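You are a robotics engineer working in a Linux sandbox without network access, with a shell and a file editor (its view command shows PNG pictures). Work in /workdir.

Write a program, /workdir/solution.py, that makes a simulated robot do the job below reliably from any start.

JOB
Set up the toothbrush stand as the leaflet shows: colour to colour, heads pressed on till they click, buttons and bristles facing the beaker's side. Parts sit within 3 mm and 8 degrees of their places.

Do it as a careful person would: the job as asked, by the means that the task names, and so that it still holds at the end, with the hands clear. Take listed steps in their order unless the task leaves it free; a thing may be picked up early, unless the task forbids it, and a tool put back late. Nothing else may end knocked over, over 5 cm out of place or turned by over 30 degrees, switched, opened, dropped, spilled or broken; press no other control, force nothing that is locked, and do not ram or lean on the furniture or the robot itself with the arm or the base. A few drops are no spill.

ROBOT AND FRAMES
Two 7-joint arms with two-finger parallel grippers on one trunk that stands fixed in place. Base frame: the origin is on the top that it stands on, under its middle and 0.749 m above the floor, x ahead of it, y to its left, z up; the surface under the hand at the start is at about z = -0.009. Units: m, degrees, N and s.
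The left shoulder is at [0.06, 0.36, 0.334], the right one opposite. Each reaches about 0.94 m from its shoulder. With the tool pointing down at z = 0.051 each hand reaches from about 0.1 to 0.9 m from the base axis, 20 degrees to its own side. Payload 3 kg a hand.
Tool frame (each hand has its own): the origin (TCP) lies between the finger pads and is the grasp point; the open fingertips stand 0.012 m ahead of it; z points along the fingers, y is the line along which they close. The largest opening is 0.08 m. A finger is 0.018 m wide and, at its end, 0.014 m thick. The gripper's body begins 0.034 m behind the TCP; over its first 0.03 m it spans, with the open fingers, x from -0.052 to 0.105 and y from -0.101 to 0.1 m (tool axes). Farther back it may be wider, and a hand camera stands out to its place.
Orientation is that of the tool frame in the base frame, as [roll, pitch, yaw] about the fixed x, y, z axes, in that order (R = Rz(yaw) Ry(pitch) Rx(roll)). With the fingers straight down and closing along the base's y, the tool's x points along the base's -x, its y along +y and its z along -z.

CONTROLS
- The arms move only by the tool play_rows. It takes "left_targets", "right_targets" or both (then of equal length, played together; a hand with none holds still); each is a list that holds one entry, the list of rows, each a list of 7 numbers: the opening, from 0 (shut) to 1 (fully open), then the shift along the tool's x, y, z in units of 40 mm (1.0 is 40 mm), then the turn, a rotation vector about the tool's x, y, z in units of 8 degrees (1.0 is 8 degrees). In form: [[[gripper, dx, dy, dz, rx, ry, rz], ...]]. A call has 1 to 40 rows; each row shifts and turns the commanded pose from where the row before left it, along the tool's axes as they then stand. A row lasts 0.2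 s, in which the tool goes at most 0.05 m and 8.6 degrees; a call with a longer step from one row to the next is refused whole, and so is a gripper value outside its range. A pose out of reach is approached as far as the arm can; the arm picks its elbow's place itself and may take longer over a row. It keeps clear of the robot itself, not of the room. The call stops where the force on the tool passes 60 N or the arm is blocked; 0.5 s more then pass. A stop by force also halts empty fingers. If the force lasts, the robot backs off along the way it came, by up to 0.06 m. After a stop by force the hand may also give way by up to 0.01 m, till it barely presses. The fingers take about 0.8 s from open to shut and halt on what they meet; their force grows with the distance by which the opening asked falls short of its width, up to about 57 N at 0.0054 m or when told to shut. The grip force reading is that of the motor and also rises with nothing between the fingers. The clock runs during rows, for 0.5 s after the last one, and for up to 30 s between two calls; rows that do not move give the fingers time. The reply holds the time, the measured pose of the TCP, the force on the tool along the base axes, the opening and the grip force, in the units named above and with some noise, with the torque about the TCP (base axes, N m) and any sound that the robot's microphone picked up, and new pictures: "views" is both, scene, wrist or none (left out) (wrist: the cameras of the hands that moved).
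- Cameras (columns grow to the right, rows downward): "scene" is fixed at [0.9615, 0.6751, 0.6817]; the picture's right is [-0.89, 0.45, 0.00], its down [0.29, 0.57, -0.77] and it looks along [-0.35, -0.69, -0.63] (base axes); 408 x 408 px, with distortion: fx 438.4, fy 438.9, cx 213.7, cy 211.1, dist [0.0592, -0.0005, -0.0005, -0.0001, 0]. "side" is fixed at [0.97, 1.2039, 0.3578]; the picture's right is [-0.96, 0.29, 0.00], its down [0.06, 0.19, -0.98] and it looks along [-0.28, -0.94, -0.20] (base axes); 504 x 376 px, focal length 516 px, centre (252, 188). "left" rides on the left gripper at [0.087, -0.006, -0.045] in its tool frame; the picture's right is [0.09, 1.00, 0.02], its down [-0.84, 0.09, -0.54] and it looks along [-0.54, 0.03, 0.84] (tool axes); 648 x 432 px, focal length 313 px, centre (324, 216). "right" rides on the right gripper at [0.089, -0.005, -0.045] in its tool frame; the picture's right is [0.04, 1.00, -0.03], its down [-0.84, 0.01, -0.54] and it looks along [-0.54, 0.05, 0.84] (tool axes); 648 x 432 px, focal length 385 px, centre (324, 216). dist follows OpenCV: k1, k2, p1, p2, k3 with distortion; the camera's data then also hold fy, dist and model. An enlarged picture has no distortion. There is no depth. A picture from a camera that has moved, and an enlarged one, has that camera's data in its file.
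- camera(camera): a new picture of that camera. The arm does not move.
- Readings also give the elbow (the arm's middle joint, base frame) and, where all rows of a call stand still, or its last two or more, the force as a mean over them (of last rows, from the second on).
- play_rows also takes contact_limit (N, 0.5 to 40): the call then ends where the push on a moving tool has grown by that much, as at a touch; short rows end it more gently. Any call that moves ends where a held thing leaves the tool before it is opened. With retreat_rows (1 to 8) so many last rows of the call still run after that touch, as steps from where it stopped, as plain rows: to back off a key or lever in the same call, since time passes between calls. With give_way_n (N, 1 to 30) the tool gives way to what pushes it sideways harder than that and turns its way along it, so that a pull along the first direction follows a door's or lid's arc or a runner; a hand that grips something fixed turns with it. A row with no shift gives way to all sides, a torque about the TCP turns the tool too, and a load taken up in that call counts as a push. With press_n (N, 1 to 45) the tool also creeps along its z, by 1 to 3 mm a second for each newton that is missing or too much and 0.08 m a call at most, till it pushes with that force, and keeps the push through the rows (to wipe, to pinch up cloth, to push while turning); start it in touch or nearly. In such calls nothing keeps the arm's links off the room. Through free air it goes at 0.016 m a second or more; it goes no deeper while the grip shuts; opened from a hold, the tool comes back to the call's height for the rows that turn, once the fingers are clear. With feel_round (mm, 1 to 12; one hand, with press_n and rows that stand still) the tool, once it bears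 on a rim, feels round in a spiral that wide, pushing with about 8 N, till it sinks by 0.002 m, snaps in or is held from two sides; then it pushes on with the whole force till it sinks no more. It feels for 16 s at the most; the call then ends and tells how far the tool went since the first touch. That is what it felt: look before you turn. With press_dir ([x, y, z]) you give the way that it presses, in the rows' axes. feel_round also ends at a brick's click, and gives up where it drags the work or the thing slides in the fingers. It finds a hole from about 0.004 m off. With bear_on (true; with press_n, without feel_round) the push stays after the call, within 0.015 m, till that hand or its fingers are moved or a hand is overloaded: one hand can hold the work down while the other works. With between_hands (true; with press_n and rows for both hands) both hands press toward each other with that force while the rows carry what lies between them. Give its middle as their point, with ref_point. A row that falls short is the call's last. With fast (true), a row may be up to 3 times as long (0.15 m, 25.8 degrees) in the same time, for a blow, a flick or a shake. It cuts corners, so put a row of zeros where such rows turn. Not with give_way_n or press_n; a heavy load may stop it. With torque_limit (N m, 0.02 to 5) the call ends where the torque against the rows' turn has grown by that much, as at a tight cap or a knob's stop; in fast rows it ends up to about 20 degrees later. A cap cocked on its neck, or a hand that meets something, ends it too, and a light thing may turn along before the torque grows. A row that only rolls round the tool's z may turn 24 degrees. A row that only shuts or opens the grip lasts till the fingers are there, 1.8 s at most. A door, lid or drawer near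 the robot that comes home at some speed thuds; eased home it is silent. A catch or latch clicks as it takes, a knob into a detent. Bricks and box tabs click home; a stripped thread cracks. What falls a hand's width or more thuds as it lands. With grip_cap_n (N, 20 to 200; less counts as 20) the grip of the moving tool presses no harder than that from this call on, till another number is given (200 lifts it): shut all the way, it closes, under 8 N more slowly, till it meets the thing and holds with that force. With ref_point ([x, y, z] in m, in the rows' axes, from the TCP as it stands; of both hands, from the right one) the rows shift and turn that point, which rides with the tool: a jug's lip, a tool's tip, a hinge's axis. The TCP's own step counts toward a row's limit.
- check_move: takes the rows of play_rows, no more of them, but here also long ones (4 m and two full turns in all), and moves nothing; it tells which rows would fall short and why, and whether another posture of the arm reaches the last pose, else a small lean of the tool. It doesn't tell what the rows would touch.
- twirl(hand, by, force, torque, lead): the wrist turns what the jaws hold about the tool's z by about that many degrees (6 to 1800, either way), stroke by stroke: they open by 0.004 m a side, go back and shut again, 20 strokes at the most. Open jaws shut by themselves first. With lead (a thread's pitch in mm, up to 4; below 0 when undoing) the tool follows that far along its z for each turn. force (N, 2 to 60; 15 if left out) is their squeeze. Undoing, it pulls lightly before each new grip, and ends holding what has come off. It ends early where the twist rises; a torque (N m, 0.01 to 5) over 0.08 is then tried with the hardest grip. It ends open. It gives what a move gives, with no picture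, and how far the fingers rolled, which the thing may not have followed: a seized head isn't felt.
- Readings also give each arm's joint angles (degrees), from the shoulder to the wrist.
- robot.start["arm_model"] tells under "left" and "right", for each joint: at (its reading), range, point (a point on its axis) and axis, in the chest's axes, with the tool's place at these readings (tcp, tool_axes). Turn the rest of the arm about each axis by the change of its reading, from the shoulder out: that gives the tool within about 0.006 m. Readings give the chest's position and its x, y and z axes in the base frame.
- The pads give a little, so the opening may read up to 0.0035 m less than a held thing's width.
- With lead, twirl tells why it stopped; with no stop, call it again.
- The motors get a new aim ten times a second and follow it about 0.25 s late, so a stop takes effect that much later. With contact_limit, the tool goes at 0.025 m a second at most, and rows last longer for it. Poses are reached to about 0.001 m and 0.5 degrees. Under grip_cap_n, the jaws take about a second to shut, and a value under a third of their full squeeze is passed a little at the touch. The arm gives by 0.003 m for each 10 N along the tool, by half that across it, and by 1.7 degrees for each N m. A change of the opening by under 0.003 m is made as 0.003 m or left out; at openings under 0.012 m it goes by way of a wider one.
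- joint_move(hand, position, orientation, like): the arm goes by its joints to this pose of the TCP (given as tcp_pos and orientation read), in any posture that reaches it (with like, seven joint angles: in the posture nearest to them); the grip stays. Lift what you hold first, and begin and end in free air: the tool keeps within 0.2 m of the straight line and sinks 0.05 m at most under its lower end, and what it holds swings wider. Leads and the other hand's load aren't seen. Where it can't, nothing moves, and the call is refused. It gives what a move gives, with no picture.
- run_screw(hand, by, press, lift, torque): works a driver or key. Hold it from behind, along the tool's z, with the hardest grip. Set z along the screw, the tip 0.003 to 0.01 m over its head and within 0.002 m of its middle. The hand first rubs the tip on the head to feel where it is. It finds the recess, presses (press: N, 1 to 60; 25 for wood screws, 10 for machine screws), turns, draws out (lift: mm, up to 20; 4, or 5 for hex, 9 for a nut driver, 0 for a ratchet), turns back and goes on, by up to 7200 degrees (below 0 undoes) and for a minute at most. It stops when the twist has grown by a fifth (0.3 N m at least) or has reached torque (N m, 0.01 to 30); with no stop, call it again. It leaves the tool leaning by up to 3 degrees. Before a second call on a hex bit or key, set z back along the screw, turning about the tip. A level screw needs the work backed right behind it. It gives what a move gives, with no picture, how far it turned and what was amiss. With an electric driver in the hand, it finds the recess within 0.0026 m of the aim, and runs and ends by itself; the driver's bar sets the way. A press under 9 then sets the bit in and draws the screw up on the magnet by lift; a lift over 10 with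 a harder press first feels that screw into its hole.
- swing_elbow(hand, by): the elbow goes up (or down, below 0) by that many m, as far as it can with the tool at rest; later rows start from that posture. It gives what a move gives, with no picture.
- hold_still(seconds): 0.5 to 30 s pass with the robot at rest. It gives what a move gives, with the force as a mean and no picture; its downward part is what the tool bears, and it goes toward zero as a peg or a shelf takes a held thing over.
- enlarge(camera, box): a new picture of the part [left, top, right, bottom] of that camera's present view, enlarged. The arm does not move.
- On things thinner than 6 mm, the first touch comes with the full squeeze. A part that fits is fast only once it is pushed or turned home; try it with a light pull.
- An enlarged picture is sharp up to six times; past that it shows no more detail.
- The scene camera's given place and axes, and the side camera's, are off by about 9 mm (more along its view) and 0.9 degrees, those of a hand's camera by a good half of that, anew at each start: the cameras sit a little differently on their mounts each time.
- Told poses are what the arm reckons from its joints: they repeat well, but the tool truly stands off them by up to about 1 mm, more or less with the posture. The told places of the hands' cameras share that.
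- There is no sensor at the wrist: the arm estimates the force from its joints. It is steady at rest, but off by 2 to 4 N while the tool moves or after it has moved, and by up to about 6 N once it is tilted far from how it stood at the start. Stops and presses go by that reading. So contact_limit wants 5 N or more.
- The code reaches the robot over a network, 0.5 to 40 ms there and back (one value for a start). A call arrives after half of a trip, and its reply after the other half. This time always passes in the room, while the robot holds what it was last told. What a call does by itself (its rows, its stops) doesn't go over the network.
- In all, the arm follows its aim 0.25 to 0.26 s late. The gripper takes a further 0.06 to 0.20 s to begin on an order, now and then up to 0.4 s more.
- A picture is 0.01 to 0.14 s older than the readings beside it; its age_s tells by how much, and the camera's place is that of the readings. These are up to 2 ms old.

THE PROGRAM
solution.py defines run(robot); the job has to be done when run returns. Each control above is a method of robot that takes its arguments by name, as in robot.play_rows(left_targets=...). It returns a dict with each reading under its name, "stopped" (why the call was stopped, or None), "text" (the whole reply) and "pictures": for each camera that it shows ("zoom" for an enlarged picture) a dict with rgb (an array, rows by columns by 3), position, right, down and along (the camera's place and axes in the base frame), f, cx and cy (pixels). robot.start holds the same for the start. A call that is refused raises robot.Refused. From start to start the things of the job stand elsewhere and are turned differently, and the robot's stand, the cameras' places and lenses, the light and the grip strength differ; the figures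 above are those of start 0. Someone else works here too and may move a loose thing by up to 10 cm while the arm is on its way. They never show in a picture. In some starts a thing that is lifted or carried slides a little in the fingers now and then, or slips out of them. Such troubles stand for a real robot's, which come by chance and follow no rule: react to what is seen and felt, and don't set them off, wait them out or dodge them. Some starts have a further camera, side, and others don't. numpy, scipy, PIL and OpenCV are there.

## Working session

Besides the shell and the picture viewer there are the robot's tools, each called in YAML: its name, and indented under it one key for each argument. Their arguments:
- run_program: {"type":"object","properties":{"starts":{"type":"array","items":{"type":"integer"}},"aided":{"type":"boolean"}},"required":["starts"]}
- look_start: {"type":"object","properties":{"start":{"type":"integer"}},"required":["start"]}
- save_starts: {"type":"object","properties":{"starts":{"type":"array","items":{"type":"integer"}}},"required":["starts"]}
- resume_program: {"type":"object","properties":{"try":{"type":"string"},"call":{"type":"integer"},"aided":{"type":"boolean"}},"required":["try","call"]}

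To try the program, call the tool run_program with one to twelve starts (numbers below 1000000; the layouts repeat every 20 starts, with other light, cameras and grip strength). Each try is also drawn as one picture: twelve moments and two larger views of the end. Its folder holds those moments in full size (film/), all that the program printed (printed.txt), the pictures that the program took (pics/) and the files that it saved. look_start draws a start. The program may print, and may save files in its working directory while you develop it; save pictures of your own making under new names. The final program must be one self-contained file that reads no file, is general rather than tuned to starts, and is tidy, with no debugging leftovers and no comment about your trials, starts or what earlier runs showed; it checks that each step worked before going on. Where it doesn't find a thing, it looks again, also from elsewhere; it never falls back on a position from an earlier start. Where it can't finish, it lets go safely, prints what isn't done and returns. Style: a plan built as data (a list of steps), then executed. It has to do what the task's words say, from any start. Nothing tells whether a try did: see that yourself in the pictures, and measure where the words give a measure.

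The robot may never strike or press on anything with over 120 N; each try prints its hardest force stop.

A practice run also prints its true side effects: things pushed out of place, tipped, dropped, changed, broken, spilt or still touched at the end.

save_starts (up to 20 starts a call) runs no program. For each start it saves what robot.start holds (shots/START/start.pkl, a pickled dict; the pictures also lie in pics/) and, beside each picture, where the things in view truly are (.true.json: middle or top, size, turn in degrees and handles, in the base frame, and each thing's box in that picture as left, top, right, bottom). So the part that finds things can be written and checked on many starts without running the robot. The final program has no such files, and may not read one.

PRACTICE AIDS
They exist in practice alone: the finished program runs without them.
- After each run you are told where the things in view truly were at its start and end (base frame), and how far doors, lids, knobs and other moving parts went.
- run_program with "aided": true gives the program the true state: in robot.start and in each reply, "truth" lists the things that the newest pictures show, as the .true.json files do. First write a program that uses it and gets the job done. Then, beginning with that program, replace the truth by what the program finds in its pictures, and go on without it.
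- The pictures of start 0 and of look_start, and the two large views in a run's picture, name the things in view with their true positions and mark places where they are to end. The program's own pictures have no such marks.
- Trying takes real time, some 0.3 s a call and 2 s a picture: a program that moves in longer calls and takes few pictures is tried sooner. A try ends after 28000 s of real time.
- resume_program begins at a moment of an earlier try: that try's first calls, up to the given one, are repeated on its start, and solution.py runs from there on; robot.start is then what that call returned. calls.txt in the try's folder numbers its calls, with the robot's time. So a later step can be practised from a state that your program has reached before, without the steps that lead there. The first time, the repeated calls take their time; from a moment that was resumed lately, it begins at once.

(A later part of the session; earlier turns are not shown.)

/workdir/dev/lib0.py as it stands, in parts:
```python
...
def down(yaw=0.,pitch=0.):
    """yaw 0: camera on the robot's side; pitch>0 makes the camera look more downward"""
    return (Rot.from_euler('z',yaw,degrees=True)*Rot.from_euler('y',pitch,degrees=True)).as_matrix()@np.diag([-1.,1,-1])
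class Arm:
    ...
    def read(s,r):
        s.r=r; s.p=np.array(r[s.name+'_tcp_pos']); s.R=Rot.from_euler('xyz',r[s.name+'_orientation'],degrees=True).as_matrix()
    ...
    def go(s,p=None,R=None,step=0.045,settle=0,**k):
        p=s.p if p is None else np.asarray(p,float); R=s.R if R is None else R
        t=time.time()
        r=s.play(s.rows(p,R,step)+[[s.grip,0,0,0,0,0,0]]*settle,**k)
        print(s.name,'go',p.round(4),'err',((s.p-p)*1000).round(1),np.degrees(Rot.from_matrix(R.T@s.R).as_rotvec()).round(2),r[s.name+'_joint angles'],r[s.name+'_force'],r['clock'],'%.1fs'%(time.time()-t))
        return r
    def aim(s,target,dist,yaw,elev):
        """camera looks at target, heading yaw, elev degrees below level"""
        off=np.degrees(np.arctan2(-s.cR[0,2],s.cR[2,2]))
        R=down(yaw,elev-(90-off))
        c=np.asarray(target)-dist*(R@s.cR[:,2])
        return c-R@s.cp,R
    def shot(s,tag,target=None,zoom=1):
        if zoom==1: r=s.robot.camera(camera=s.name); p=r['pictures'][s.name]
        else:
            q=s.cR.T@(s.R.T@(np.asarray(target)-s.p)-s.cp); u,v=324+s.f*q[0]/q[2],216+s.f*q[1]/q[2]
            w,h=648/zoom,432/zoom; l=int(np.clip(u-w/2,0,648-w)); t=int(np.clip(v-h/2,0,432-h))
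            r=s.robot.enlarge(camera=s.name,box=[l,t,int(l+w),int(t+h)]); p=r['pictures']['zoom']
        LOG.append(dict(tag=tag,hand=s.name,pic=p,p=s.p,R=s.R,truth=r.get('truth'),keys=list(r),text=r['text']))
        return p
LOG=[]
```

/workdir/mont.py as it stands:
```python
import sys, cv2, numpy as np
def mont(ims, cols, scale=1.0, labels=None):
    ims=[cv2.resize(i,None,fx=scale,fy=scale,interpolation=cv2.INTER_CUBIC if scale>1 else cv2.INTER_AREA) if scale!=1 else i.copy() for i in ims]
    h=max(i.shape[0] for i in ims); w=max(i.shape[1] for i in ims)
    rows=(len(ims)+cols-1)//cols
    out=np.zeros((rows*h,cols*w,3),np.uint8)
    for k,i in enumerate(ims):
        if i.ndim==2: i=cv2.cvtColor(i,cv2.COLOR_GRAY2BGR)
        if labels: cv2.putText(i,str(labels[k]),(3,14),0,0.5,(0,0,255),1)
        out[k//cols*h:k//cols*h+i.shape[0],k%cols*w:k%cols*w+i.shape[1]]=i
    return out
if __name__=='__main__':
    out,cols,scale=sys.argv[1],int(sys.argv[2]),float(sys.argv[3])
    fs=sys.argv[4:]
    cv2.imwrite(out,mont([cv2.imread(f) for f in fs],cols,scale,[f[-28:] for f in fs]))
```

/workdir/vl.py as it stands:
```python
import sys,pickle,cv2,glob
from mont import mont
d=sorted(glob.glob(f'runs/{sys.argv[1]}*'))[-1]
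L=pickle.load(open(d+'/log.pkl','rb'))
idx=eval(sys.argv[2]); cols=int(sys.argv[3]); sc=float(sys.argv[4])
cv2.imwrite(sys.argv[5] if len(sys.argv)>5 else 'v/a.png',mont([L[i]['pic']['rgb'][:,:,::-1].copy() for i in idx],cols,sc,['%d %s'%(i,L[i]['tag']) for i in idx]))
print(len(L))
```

View /workdir/v/a.png

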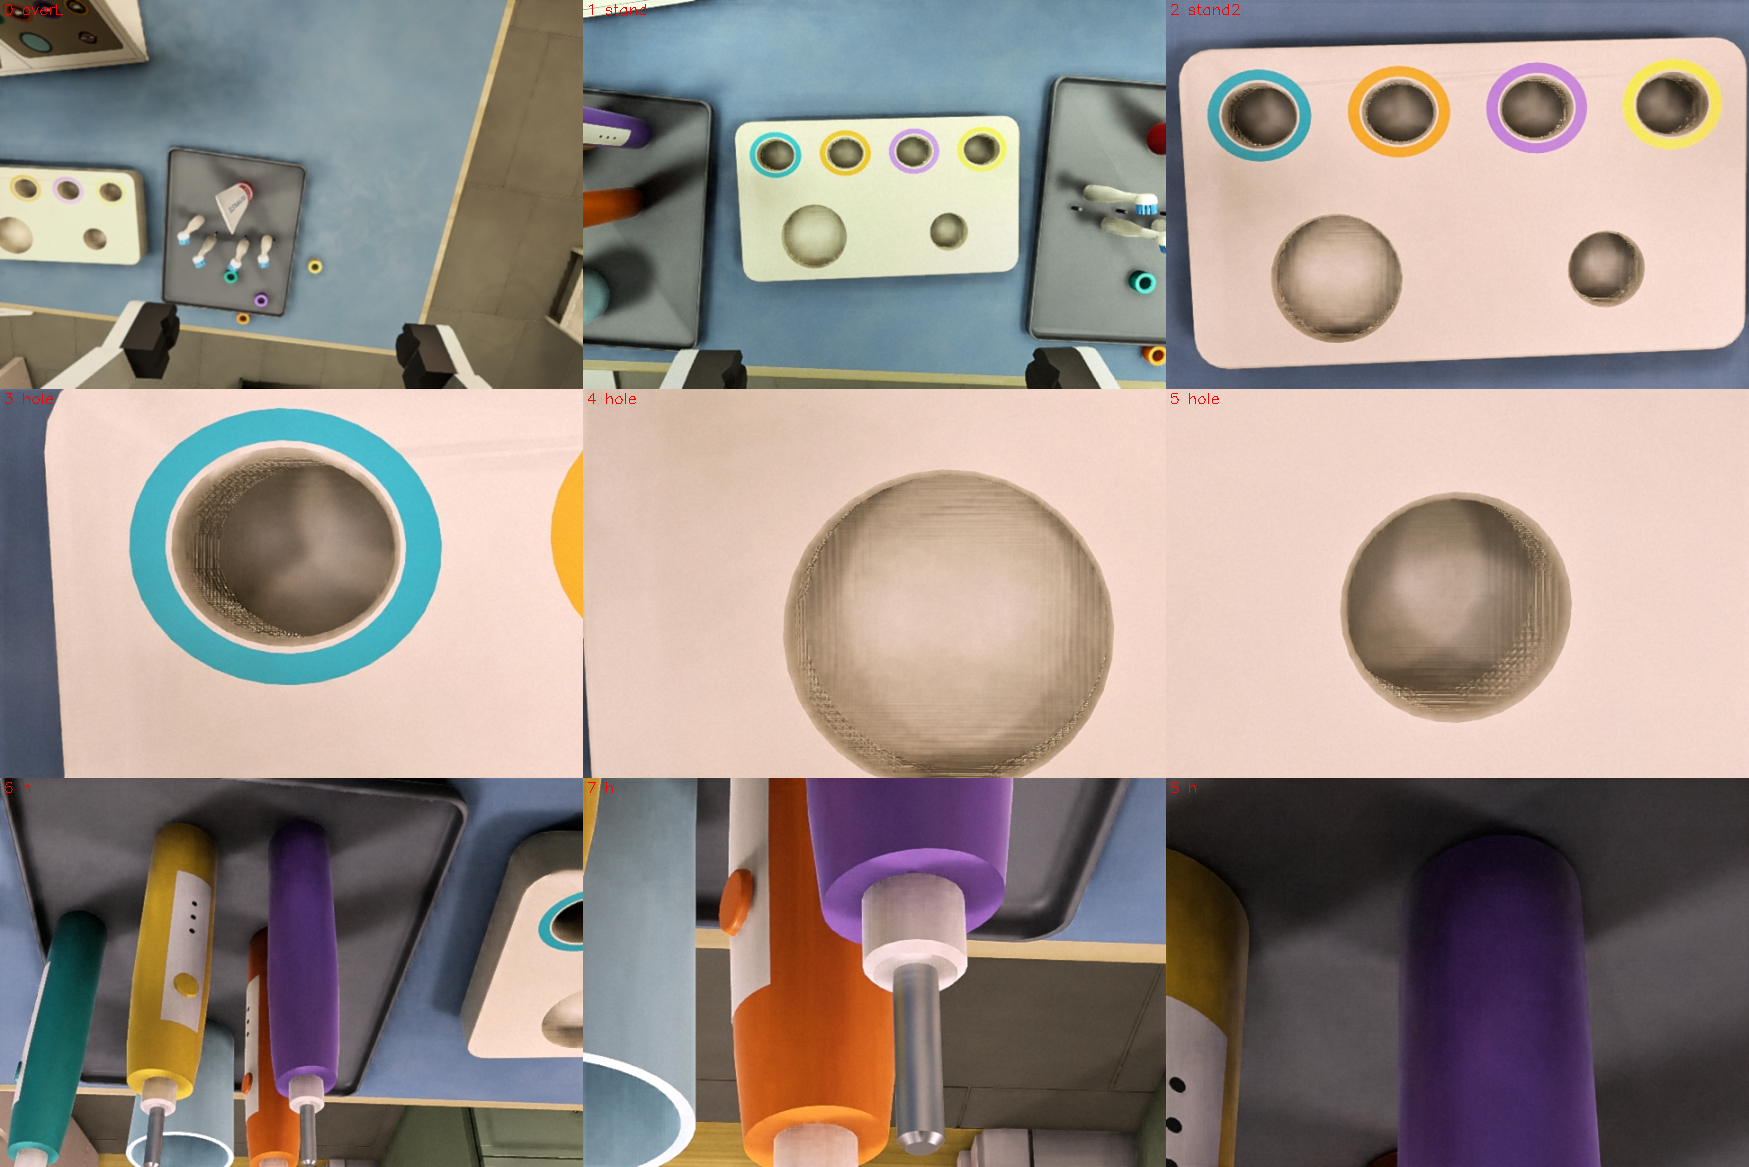

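View /workdir/v/b.png

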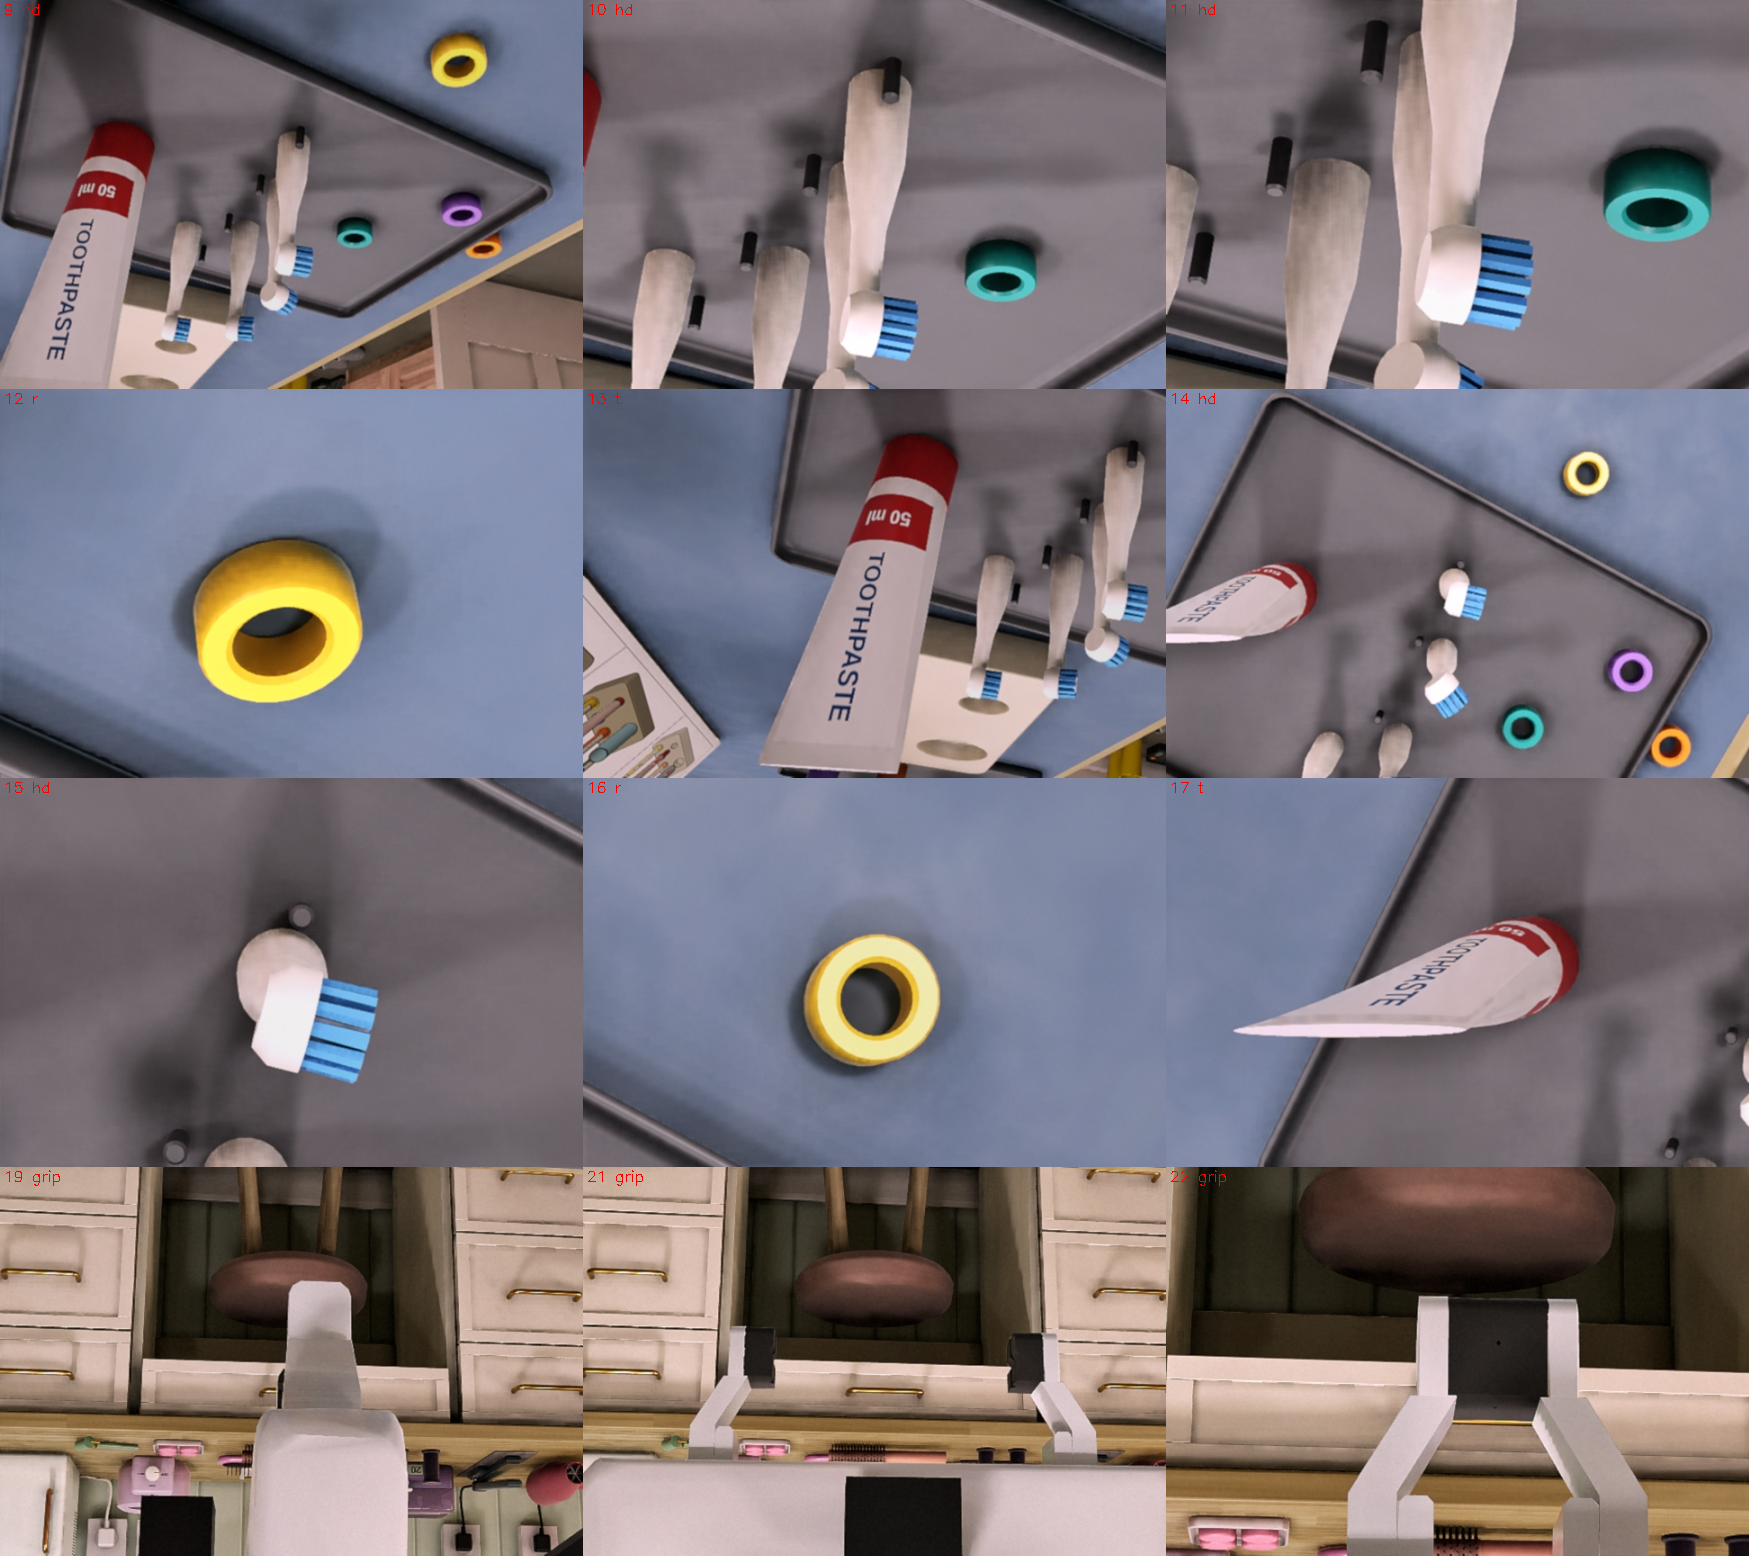

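```bash
cd /workdir; df -h . | tail -1; cat dev/lib0.py > solution.py; cat >> solution.py <<'E'
def run(robot):
    L,R=Arm(robot,'left'),Arm(robot,'right')
    T=robot.start['truth']
    g=lambda n:[np.array(t['centre']) for t in T if t['name']==n]
    st=g('toothbrush stand')[0]+[0,0,0.015]
    import builtins,io,contextlib
    with contextlib.redirect_stdout(io.StringIO()) as buf:
        L.go([0.45,0.4,0.4],down(0,0)); R.go([0.45,-0.4,0.4],down(0,0))
        for A,sg in((R,1),(L,-1)):
            for yaw,el,d in((0,90,.36),(-40,55,.36),(20,50,.36),(80,55,.36),(140,55,.36),(90,88,.33),(40,70,.28)):
                A.go(*A.aim(st,d,sg*yaw,el)); A.shot('cal',st,1.6)
            if A is R:
                h=g('toothbrush handle')[1]; b=g('rinsing beaker')[0]
                for yaw,el in((0,89),(60,40),(110,25),(150,45)):
                    A.go([0.5,-0.3,0.35],down(yaw,0))
                    A.go(*A.aim(h+[0,0,0.06],0.28,yaw,el)); A.shot('handle',h,2 if el<80 else 6); A.shot('handle',h+[0,0,0.06],6); A.shot('beaker',b,3)
            else:
                h=g('brush head')[3]; b=g('travel toothpaste')[0]; r=g('marker ring')[3]
                for yaw,el in((0,89),(0,50),(-50,25),(-90,25),(-150,40)):
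                    A.go([0.5,0.4,0.3],down(yaw,0))
                    A.go(*A.aim(h+[0,0,0.04],0.28,yaw,el)); A.shot('head',h,4 if el<80 else 6); A.shot('ring',r,6); A.shot('tube',b,2.2)
            A.go([0.45,-0.4*sg,0.4],down(sg*60,0));A.go(None,down(0,0))
        L.go([0.55,0.2,0.3],down(0,0)); R.go([0.5,-0.3,0.35],down(0,0))
        R.go(*R.aim(L.p+[0,0,0.06],0.5,90,10)); R.shot('grip',L.p+[0,0,0.08],2)
        L.go(None,down(-90,0));  R.shot('grip',L.p+[0,0,0.08],2)
        L.go(None,down(-170,0)); L.go(None,down(-180,0));  R.shot('grip',L.p+[0,0,0.08],2)
    print([l for l in buf.getvalue().split('\n') if 'STOP' in l])
    print(robot.check_move(left_targets=[[[1,0,0,1,0,0,0],[1,0,0,0,0,0,10],[1,15,0,0,0,0,0]]]))
    print(robot.check_move(left_targets=[[[1,0,0,1,0,0,0],[1,0,0,0,0,0,-10]]]))
    pickle.dump(LOG,open('log.pkl','wb'))
E
```

```text
/dev/vda        252G  1.5G   80G   2% /
```

run_program:
  starts: [0]
  aided: true

```text
start 0: the program ran to its end; ended at 98 s after 90 calls; force stops 0; side effects: none; picture: runs/005_start0/film.png
truly, at the start (base frame, m): toothbrush stand middle [0.537, -0.004, 0.006], turned 92.0 degrees; toothbrush handle middle [0.537, -0.341, 0.074], turned -21.0 degrees; marker ring middle [0.622, 0.266, 0.0], turned 173.0 degrees; toothbrush handle middle [0.545, -0.243, 0.074], turned -22.0 degrees; marker ring middle [0.701, 0.29, -0.004], turned -178.0 degrees; toothbrush handle middle [0.48, -0.233, 0.074], turned 146.0 degrees; marker ring middle [0.661, 0.319, 0.0], turned -179.0 degrees; toothbrush handle middle [0.482, -0.283, 0.074], turned -124.0 degrees; marker ring middle [0.594, 0.403, -0.004], turned -95.0 degrees; rinsing beaker middle [0.635, -0.293, 0.035], turned 137.0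 degrees; travel toothpaste middle [0.477, 0.279, 0.062], turned 25.0 degrees; brush head middle [0.533, 0.21, 0.033], turned 98.0 degrees; brush head middle [0.565, 0.231, 0.033], turned 114.0 degrees; brush head middle [0.567, 0.283, 0.033], turned 62.0 degrees; brush head middle [0.557, 0.321, 0.033], turned 101.0 degrees; brush head tray middle [0.555, 0.262, -0.001], turned 87.0 degrees
truly, at the end (base frame, m): toothbrush stand middle [0.537, -0.004, 0.006], turned 92.0 degrees; toothbrush handle middle [0.537, -0.341, 0.074], turned -21.0 degrees; marker ring middle [0.622, 0.266, 0.0], turned 173.0 degrees; toothbrush handle middle [0.545, -0.243, 0.074], turned -22.0 degrees; marker ring middle [0.701, 0.29, -0.004], turned -178.0 degrees; toothbrush handle middle [0.48, -0.233, 0.074], turned 146.0 degrees; marker ring middle [0.661, 0.319, 0.0], turned -179.0 degrees; toothbrush handle middle [0.482, -0.283, 0.074], turned -124.0 degrees; marker ring middle [0.594, 0.403, -0.004], turned -95.0 degrees; rinsing beaker middle [0.635, -0.293, 0.035], turned 137.0 degrees; travel toothpaste middle [0.477, 0.279, 0.062], turned 25.0 degrees; brush head middle [0.533, 0.21, 0.033], turned 98.0 degrees; brush head middle [0.565, 0.231, 0.033], turned 114.0 degrees; brush head middle [0.567, 0.283, 0.033], turned 62.0 degrees; brush head middle [0.557, 0.321, 0.033], turned 101.0 degrees; brush head tray middle [0.555, 0.262, -0.001], turned 87.0 degrees
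, 'foot_top_z': [-0.009, 0.007]}], 'pictures': {}}
{'stopped': None, 'text': 'every row is in reach', 'every row is in reach': '', 'truth': [{'name': 'toothbrush stand', 'centre': [0.537, -0.004, 0.006], 'size': [0.257, 0.145, 0.03], 'yaw': 92.0, 'tilt': 0, 'foot_top_z': [-0.009, 0.021]}, {'name': 'toothbrush handle', 'centre': [0.537, -0.341, 0.074], 'size': [0.03, 0.026, 0.157], 'yaw': -21.0, 'tilt': 0, 'foot_top_z': [-0.005, 0.152]}, {'name': 'marker ring', 'centre': [0.622, 0.266, 0.0], 'size': [0.022, 0.022, 0.01], 'yaw': 173.0, 'tilt': 0, 'foot_top_z': [-0.005, 0.005]}, {'name': 'toothbrush handle', 'centre': [0.545, -0.243, 0.074], 'size': [0.03, 0.026, 0.157], 'yaw': -22.0, 'tilt': 0, 'foot_top_z': [-0.005, 0.152]}, {'name': 'marker ring', 'centre': [0.701, 0.29, -0.004], 'size': [0.022, 0.022, 0.01], 'yaw': -178.0, 'tilt': 0, 'foot_top_z': [-0.009, 0.001]}, {'name': 'toothbrush handle', 'centre': [0.48, -0.233, 0.074], 'size': [0.03, 0.026, 0.157], 'yaw': 146.0, 'tilt': 0, 'foot_top_z': [-0.005, 0.152]}, {'name': 'marker ring', 'centre': [0.661, 0.319, 0.0], 'size': [0.022, 0.022, 0.01], 'yaw': -179.0, 'tilt': 0, 'foot_top_z': [-0.005, 0.005]}, {'name': 'toothbrush handle', 'centre': [0.482, -0.283, 0.074], 'size': [0.03, 0.026, 0.157], 'yaw': -124.0, 'tilt': 0, 'foot_top_z': [-0.005, 0.152]}, {'name': 'marker ring', 'centre': [0.594, 0.403, -0.004], 'size': [0.022, 0.022, 0.01], 'yaw': -95.0, 'tilt': 0, 'foot_top_z': [-0.009, 0.001]}, {'name': 'rinsing beaker', 'centre': [0.635, -0.293, 0.035], 'size': [0.06, 0.06, 0.08], 'yaw': 137.0, 'tilt': 0, 'foot_top_z': [-0.005, 0.075]}, {'name': 'travel toothpaste', 'centre': [0.477, 0.279, 0.062], 'size': [0.047, 0.032, 0.133], 'yaw': 25.0, 'tilt': 0, 'foot_top_z': [-0.005, 0.128]}, {'name': 'brush head', 'centre': [0.533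, 0.21, 0.033], 'size': [0.016, 0.019, 0.075], 'yaw': 98.0, 'tilt': 0, 'foot_top_z': [-0.005, 0.07]}, {'name': 'brush head', 'centre': [0.565, 0.231, 0.033], 'size': [0.016, 0.019, 0.075], 'yaw': 114.0, 'tilt': 0, 'foot_top_z': [-0.005, 0.07]}, {'name': 'brush head', 'centre': [0.567, 0.283, 0.033], 'size': [0.016, 0.019, 0.075], 'yaw': 62.0, 'tilt': 0, 'foot_top_z': [-0.005, 0.07]}, {'name': 'brush head', 'centre': [0.557, 0.321, 0.033], 'size': [0.016, 0.019, 0.075], 'yaw': 101.0, 'tilt': 0, 'foot_top_z': [-0.005, 0.07]}, {'name': 'brush head tray', 'centre': [0.555, 0.262, -0.001], 'size': [0.213, 0.265, 0.016], 'yaw': 87.0, 'tilt': 0, 'foot_top_z': [-0.009, 0.007]}], 'pictures': {}}
```

```bash
cd /workdir; ls runs;  python3 vl.py 00 '[-3,-2,-1]' 3 1; python3 vl.py 00 'range(41)' 7 0.4 v/b.png
```

```text
002_start2
004_start0
005_start0
44
44
```

View /workdir/v/a.png

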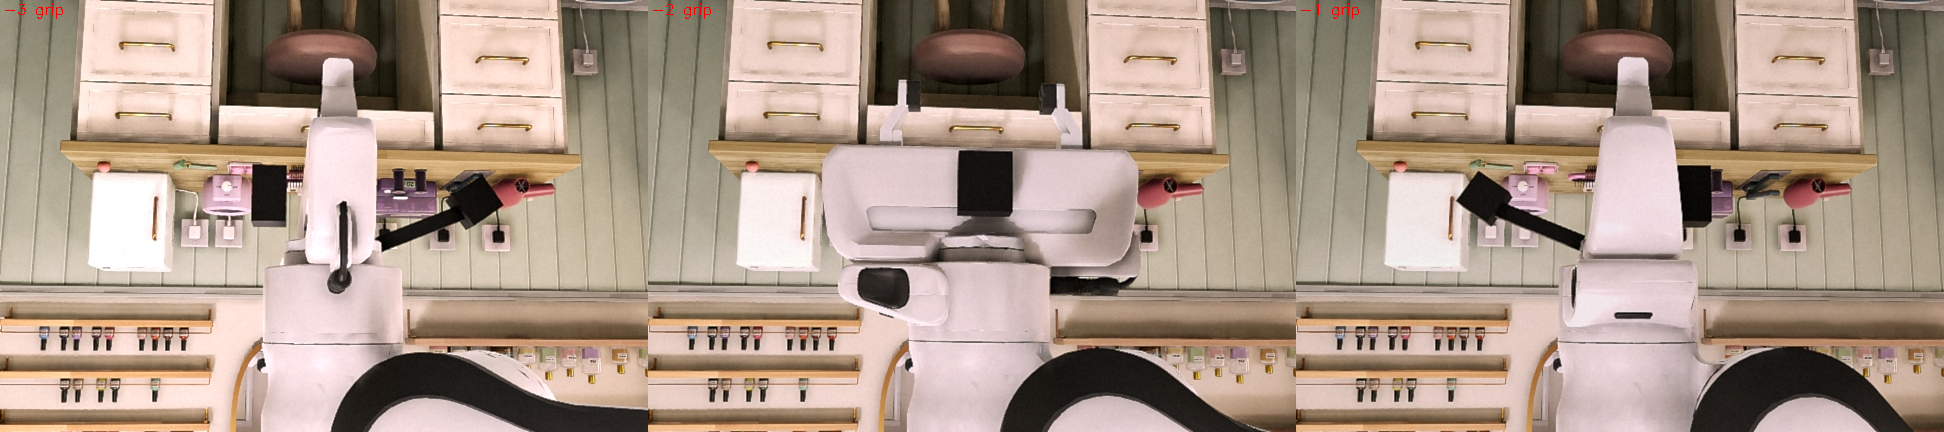

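View /workdir/v/b.png

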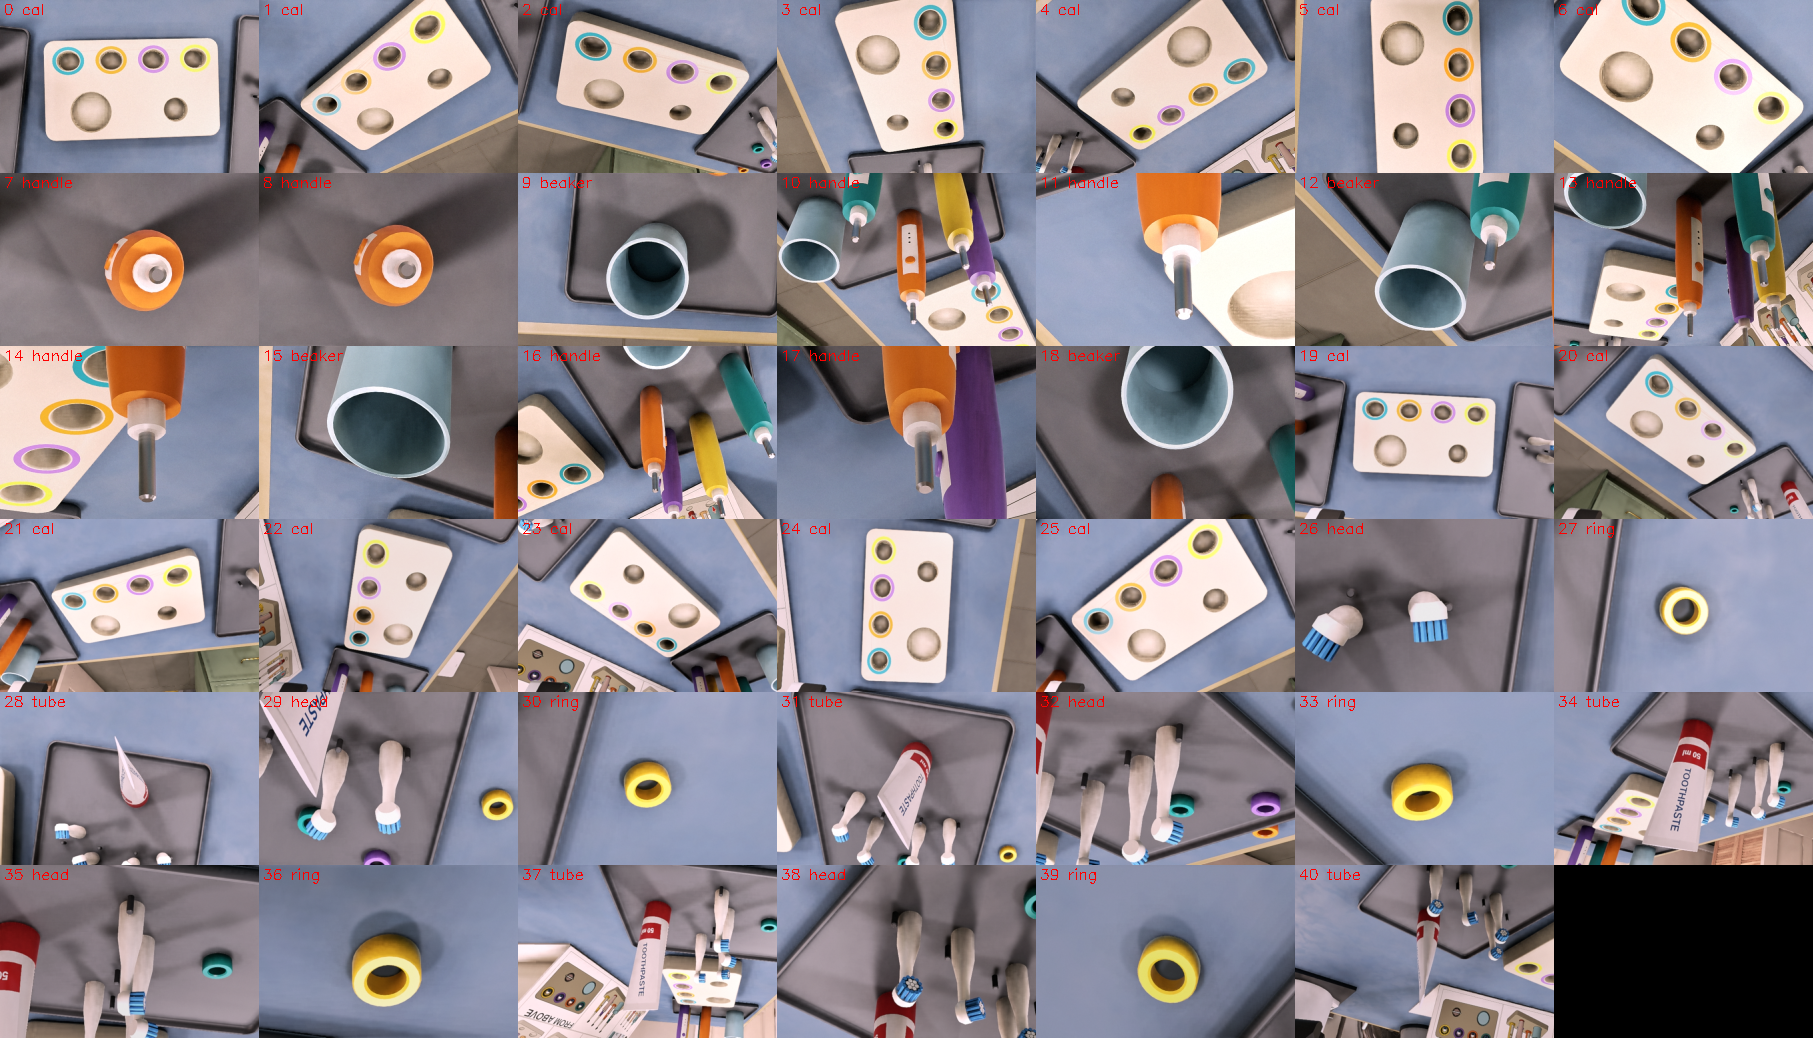

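```bash
cd /workdir; head -c 700 runs/005_start0/printed.txt; echo; mkdir -p src; cat > src/00_head.py <<'E'
"""Sets up the toothbrush stand: handles, marker rings, brush heads, beaker and toothpaste."""
import itertools

import cv2
import numpy as np
from scipy.spatial.transform import Rotation

MM = 0.001
UP = np.array([0.0, 0.0, 1.0])


# ---------------------------------------------------------------- geometry

def unit(v):
    v = np.asarray(v, float)
    return v / np.maximum(np.linalg.norm(v, axis=-1, keepdims=True), 1e-12)


def wrap(angle, period=360.0):
    return (angle + period / 2) % period - period / 2


def heading(v):
    return np.degrees(np.arctan2(v[1], v[0]))


def angle_between(a, b):
    return np.degrees(np.arccos(np.clip(unit(a) @ unit(b), -1, 1)))


def frame(origin=(0, 0, 0), axes=np.eye(3)):
    pose = np.eye(4)
    pose[:3, :3], pose[:3, 3] = axes, origin
    return pose


def shift(x=0.0, y=0.0, z=0.0):
    return frame((x, y, z))


def turn(x=0.0, y=0.0, z=0.0):
    """The turn by a rotation vector in degrees."""
    return frame(axes=cv2.Rodrigues(np.radians([x, y, z], dtype=float))[0])


def turn_of(pose):
    return Rotation.from_matrix(pose[:3, :3]).as_rotvec(degrees=True)


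def nudge(six):
    return shift(*six[:3]) @ turn(*six[3:6])


def carry(pose, points):
    return np.asarray(points) @ pose[:3, :3].T + pose[:3, 3]


def sized(factor):
    return np.diag([factor, factor, factor, 1.0])


def ramp(x, low, high):
    return np.clip((x - low) / (high - low), 0, 1)


inverse = np.linalg.inv
E
cat > dev/t1.py <<'E'
import pickle,sys
exec(open('src/00_head.py').read())
L=pickle.load(open('runs/005_start0/log.pkl','rb'))
p=L[0]['pic']
R=np.array([p['right'],p['down'],p['along']]); C=p['position']
S=frame([0.537,-0.004,0.021])@turn(z=2)@sized(1.0695e-3)
xs,ys=np.meshgrid(np.arange(-80,80,0.2),np.arange(-130,130,0.2),indexing='ij')
P=carry(S,np.stack([xs,ys,0*xs],-1)); q=(P-C)@R.T
im=cv2.remap(p['rgb'][:,:,::-1],(p['cx']+p['f']*q[...,0]/q[...,2]).astype('f4'),(p['cy']+p['f']*q[...,1]/q[...,2]).astype('f4'),cv2.INTER_CUBIC)
im[::50]//=2; im[:,::50]//=2
cv2.imwrite('v/a.png',im)
E
python3 dev/t1.py
```

```text
[]
{'stopped': None, 'text': 'left hand would fall short: row 3 (row 3: joint 1 at its end (1 is at the shoulder); short by 0.339 m and 0.0 degrees; no clear posture reaches the last pose from here)', 'left hand would fall short': 'row 3 (row 3: joint 1 at its end (1 is at the shoulder); short by 0.339 m and 0.0 degrees; no clear posture reaches the last pose from here)', 'truth': [{'name': 'toothbrush stand', 'centre': [0.537, -0.004, 0.006], 'size': [0.257, 0.145, 0.03], 'yaw': 92.0, 'tilt': 0, 'foot_top_z': [-0.009, 0.021]}, {'name': 'toothbrush handle', 'centre': [0.537, -0.341, 0.074], 'size': [0.03, 0.026, 0.157], 'yaw': -21.0, 'tilt': 0, 'foot_top_z': [-0.005, 0.152]}, {'name': 'marke
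```

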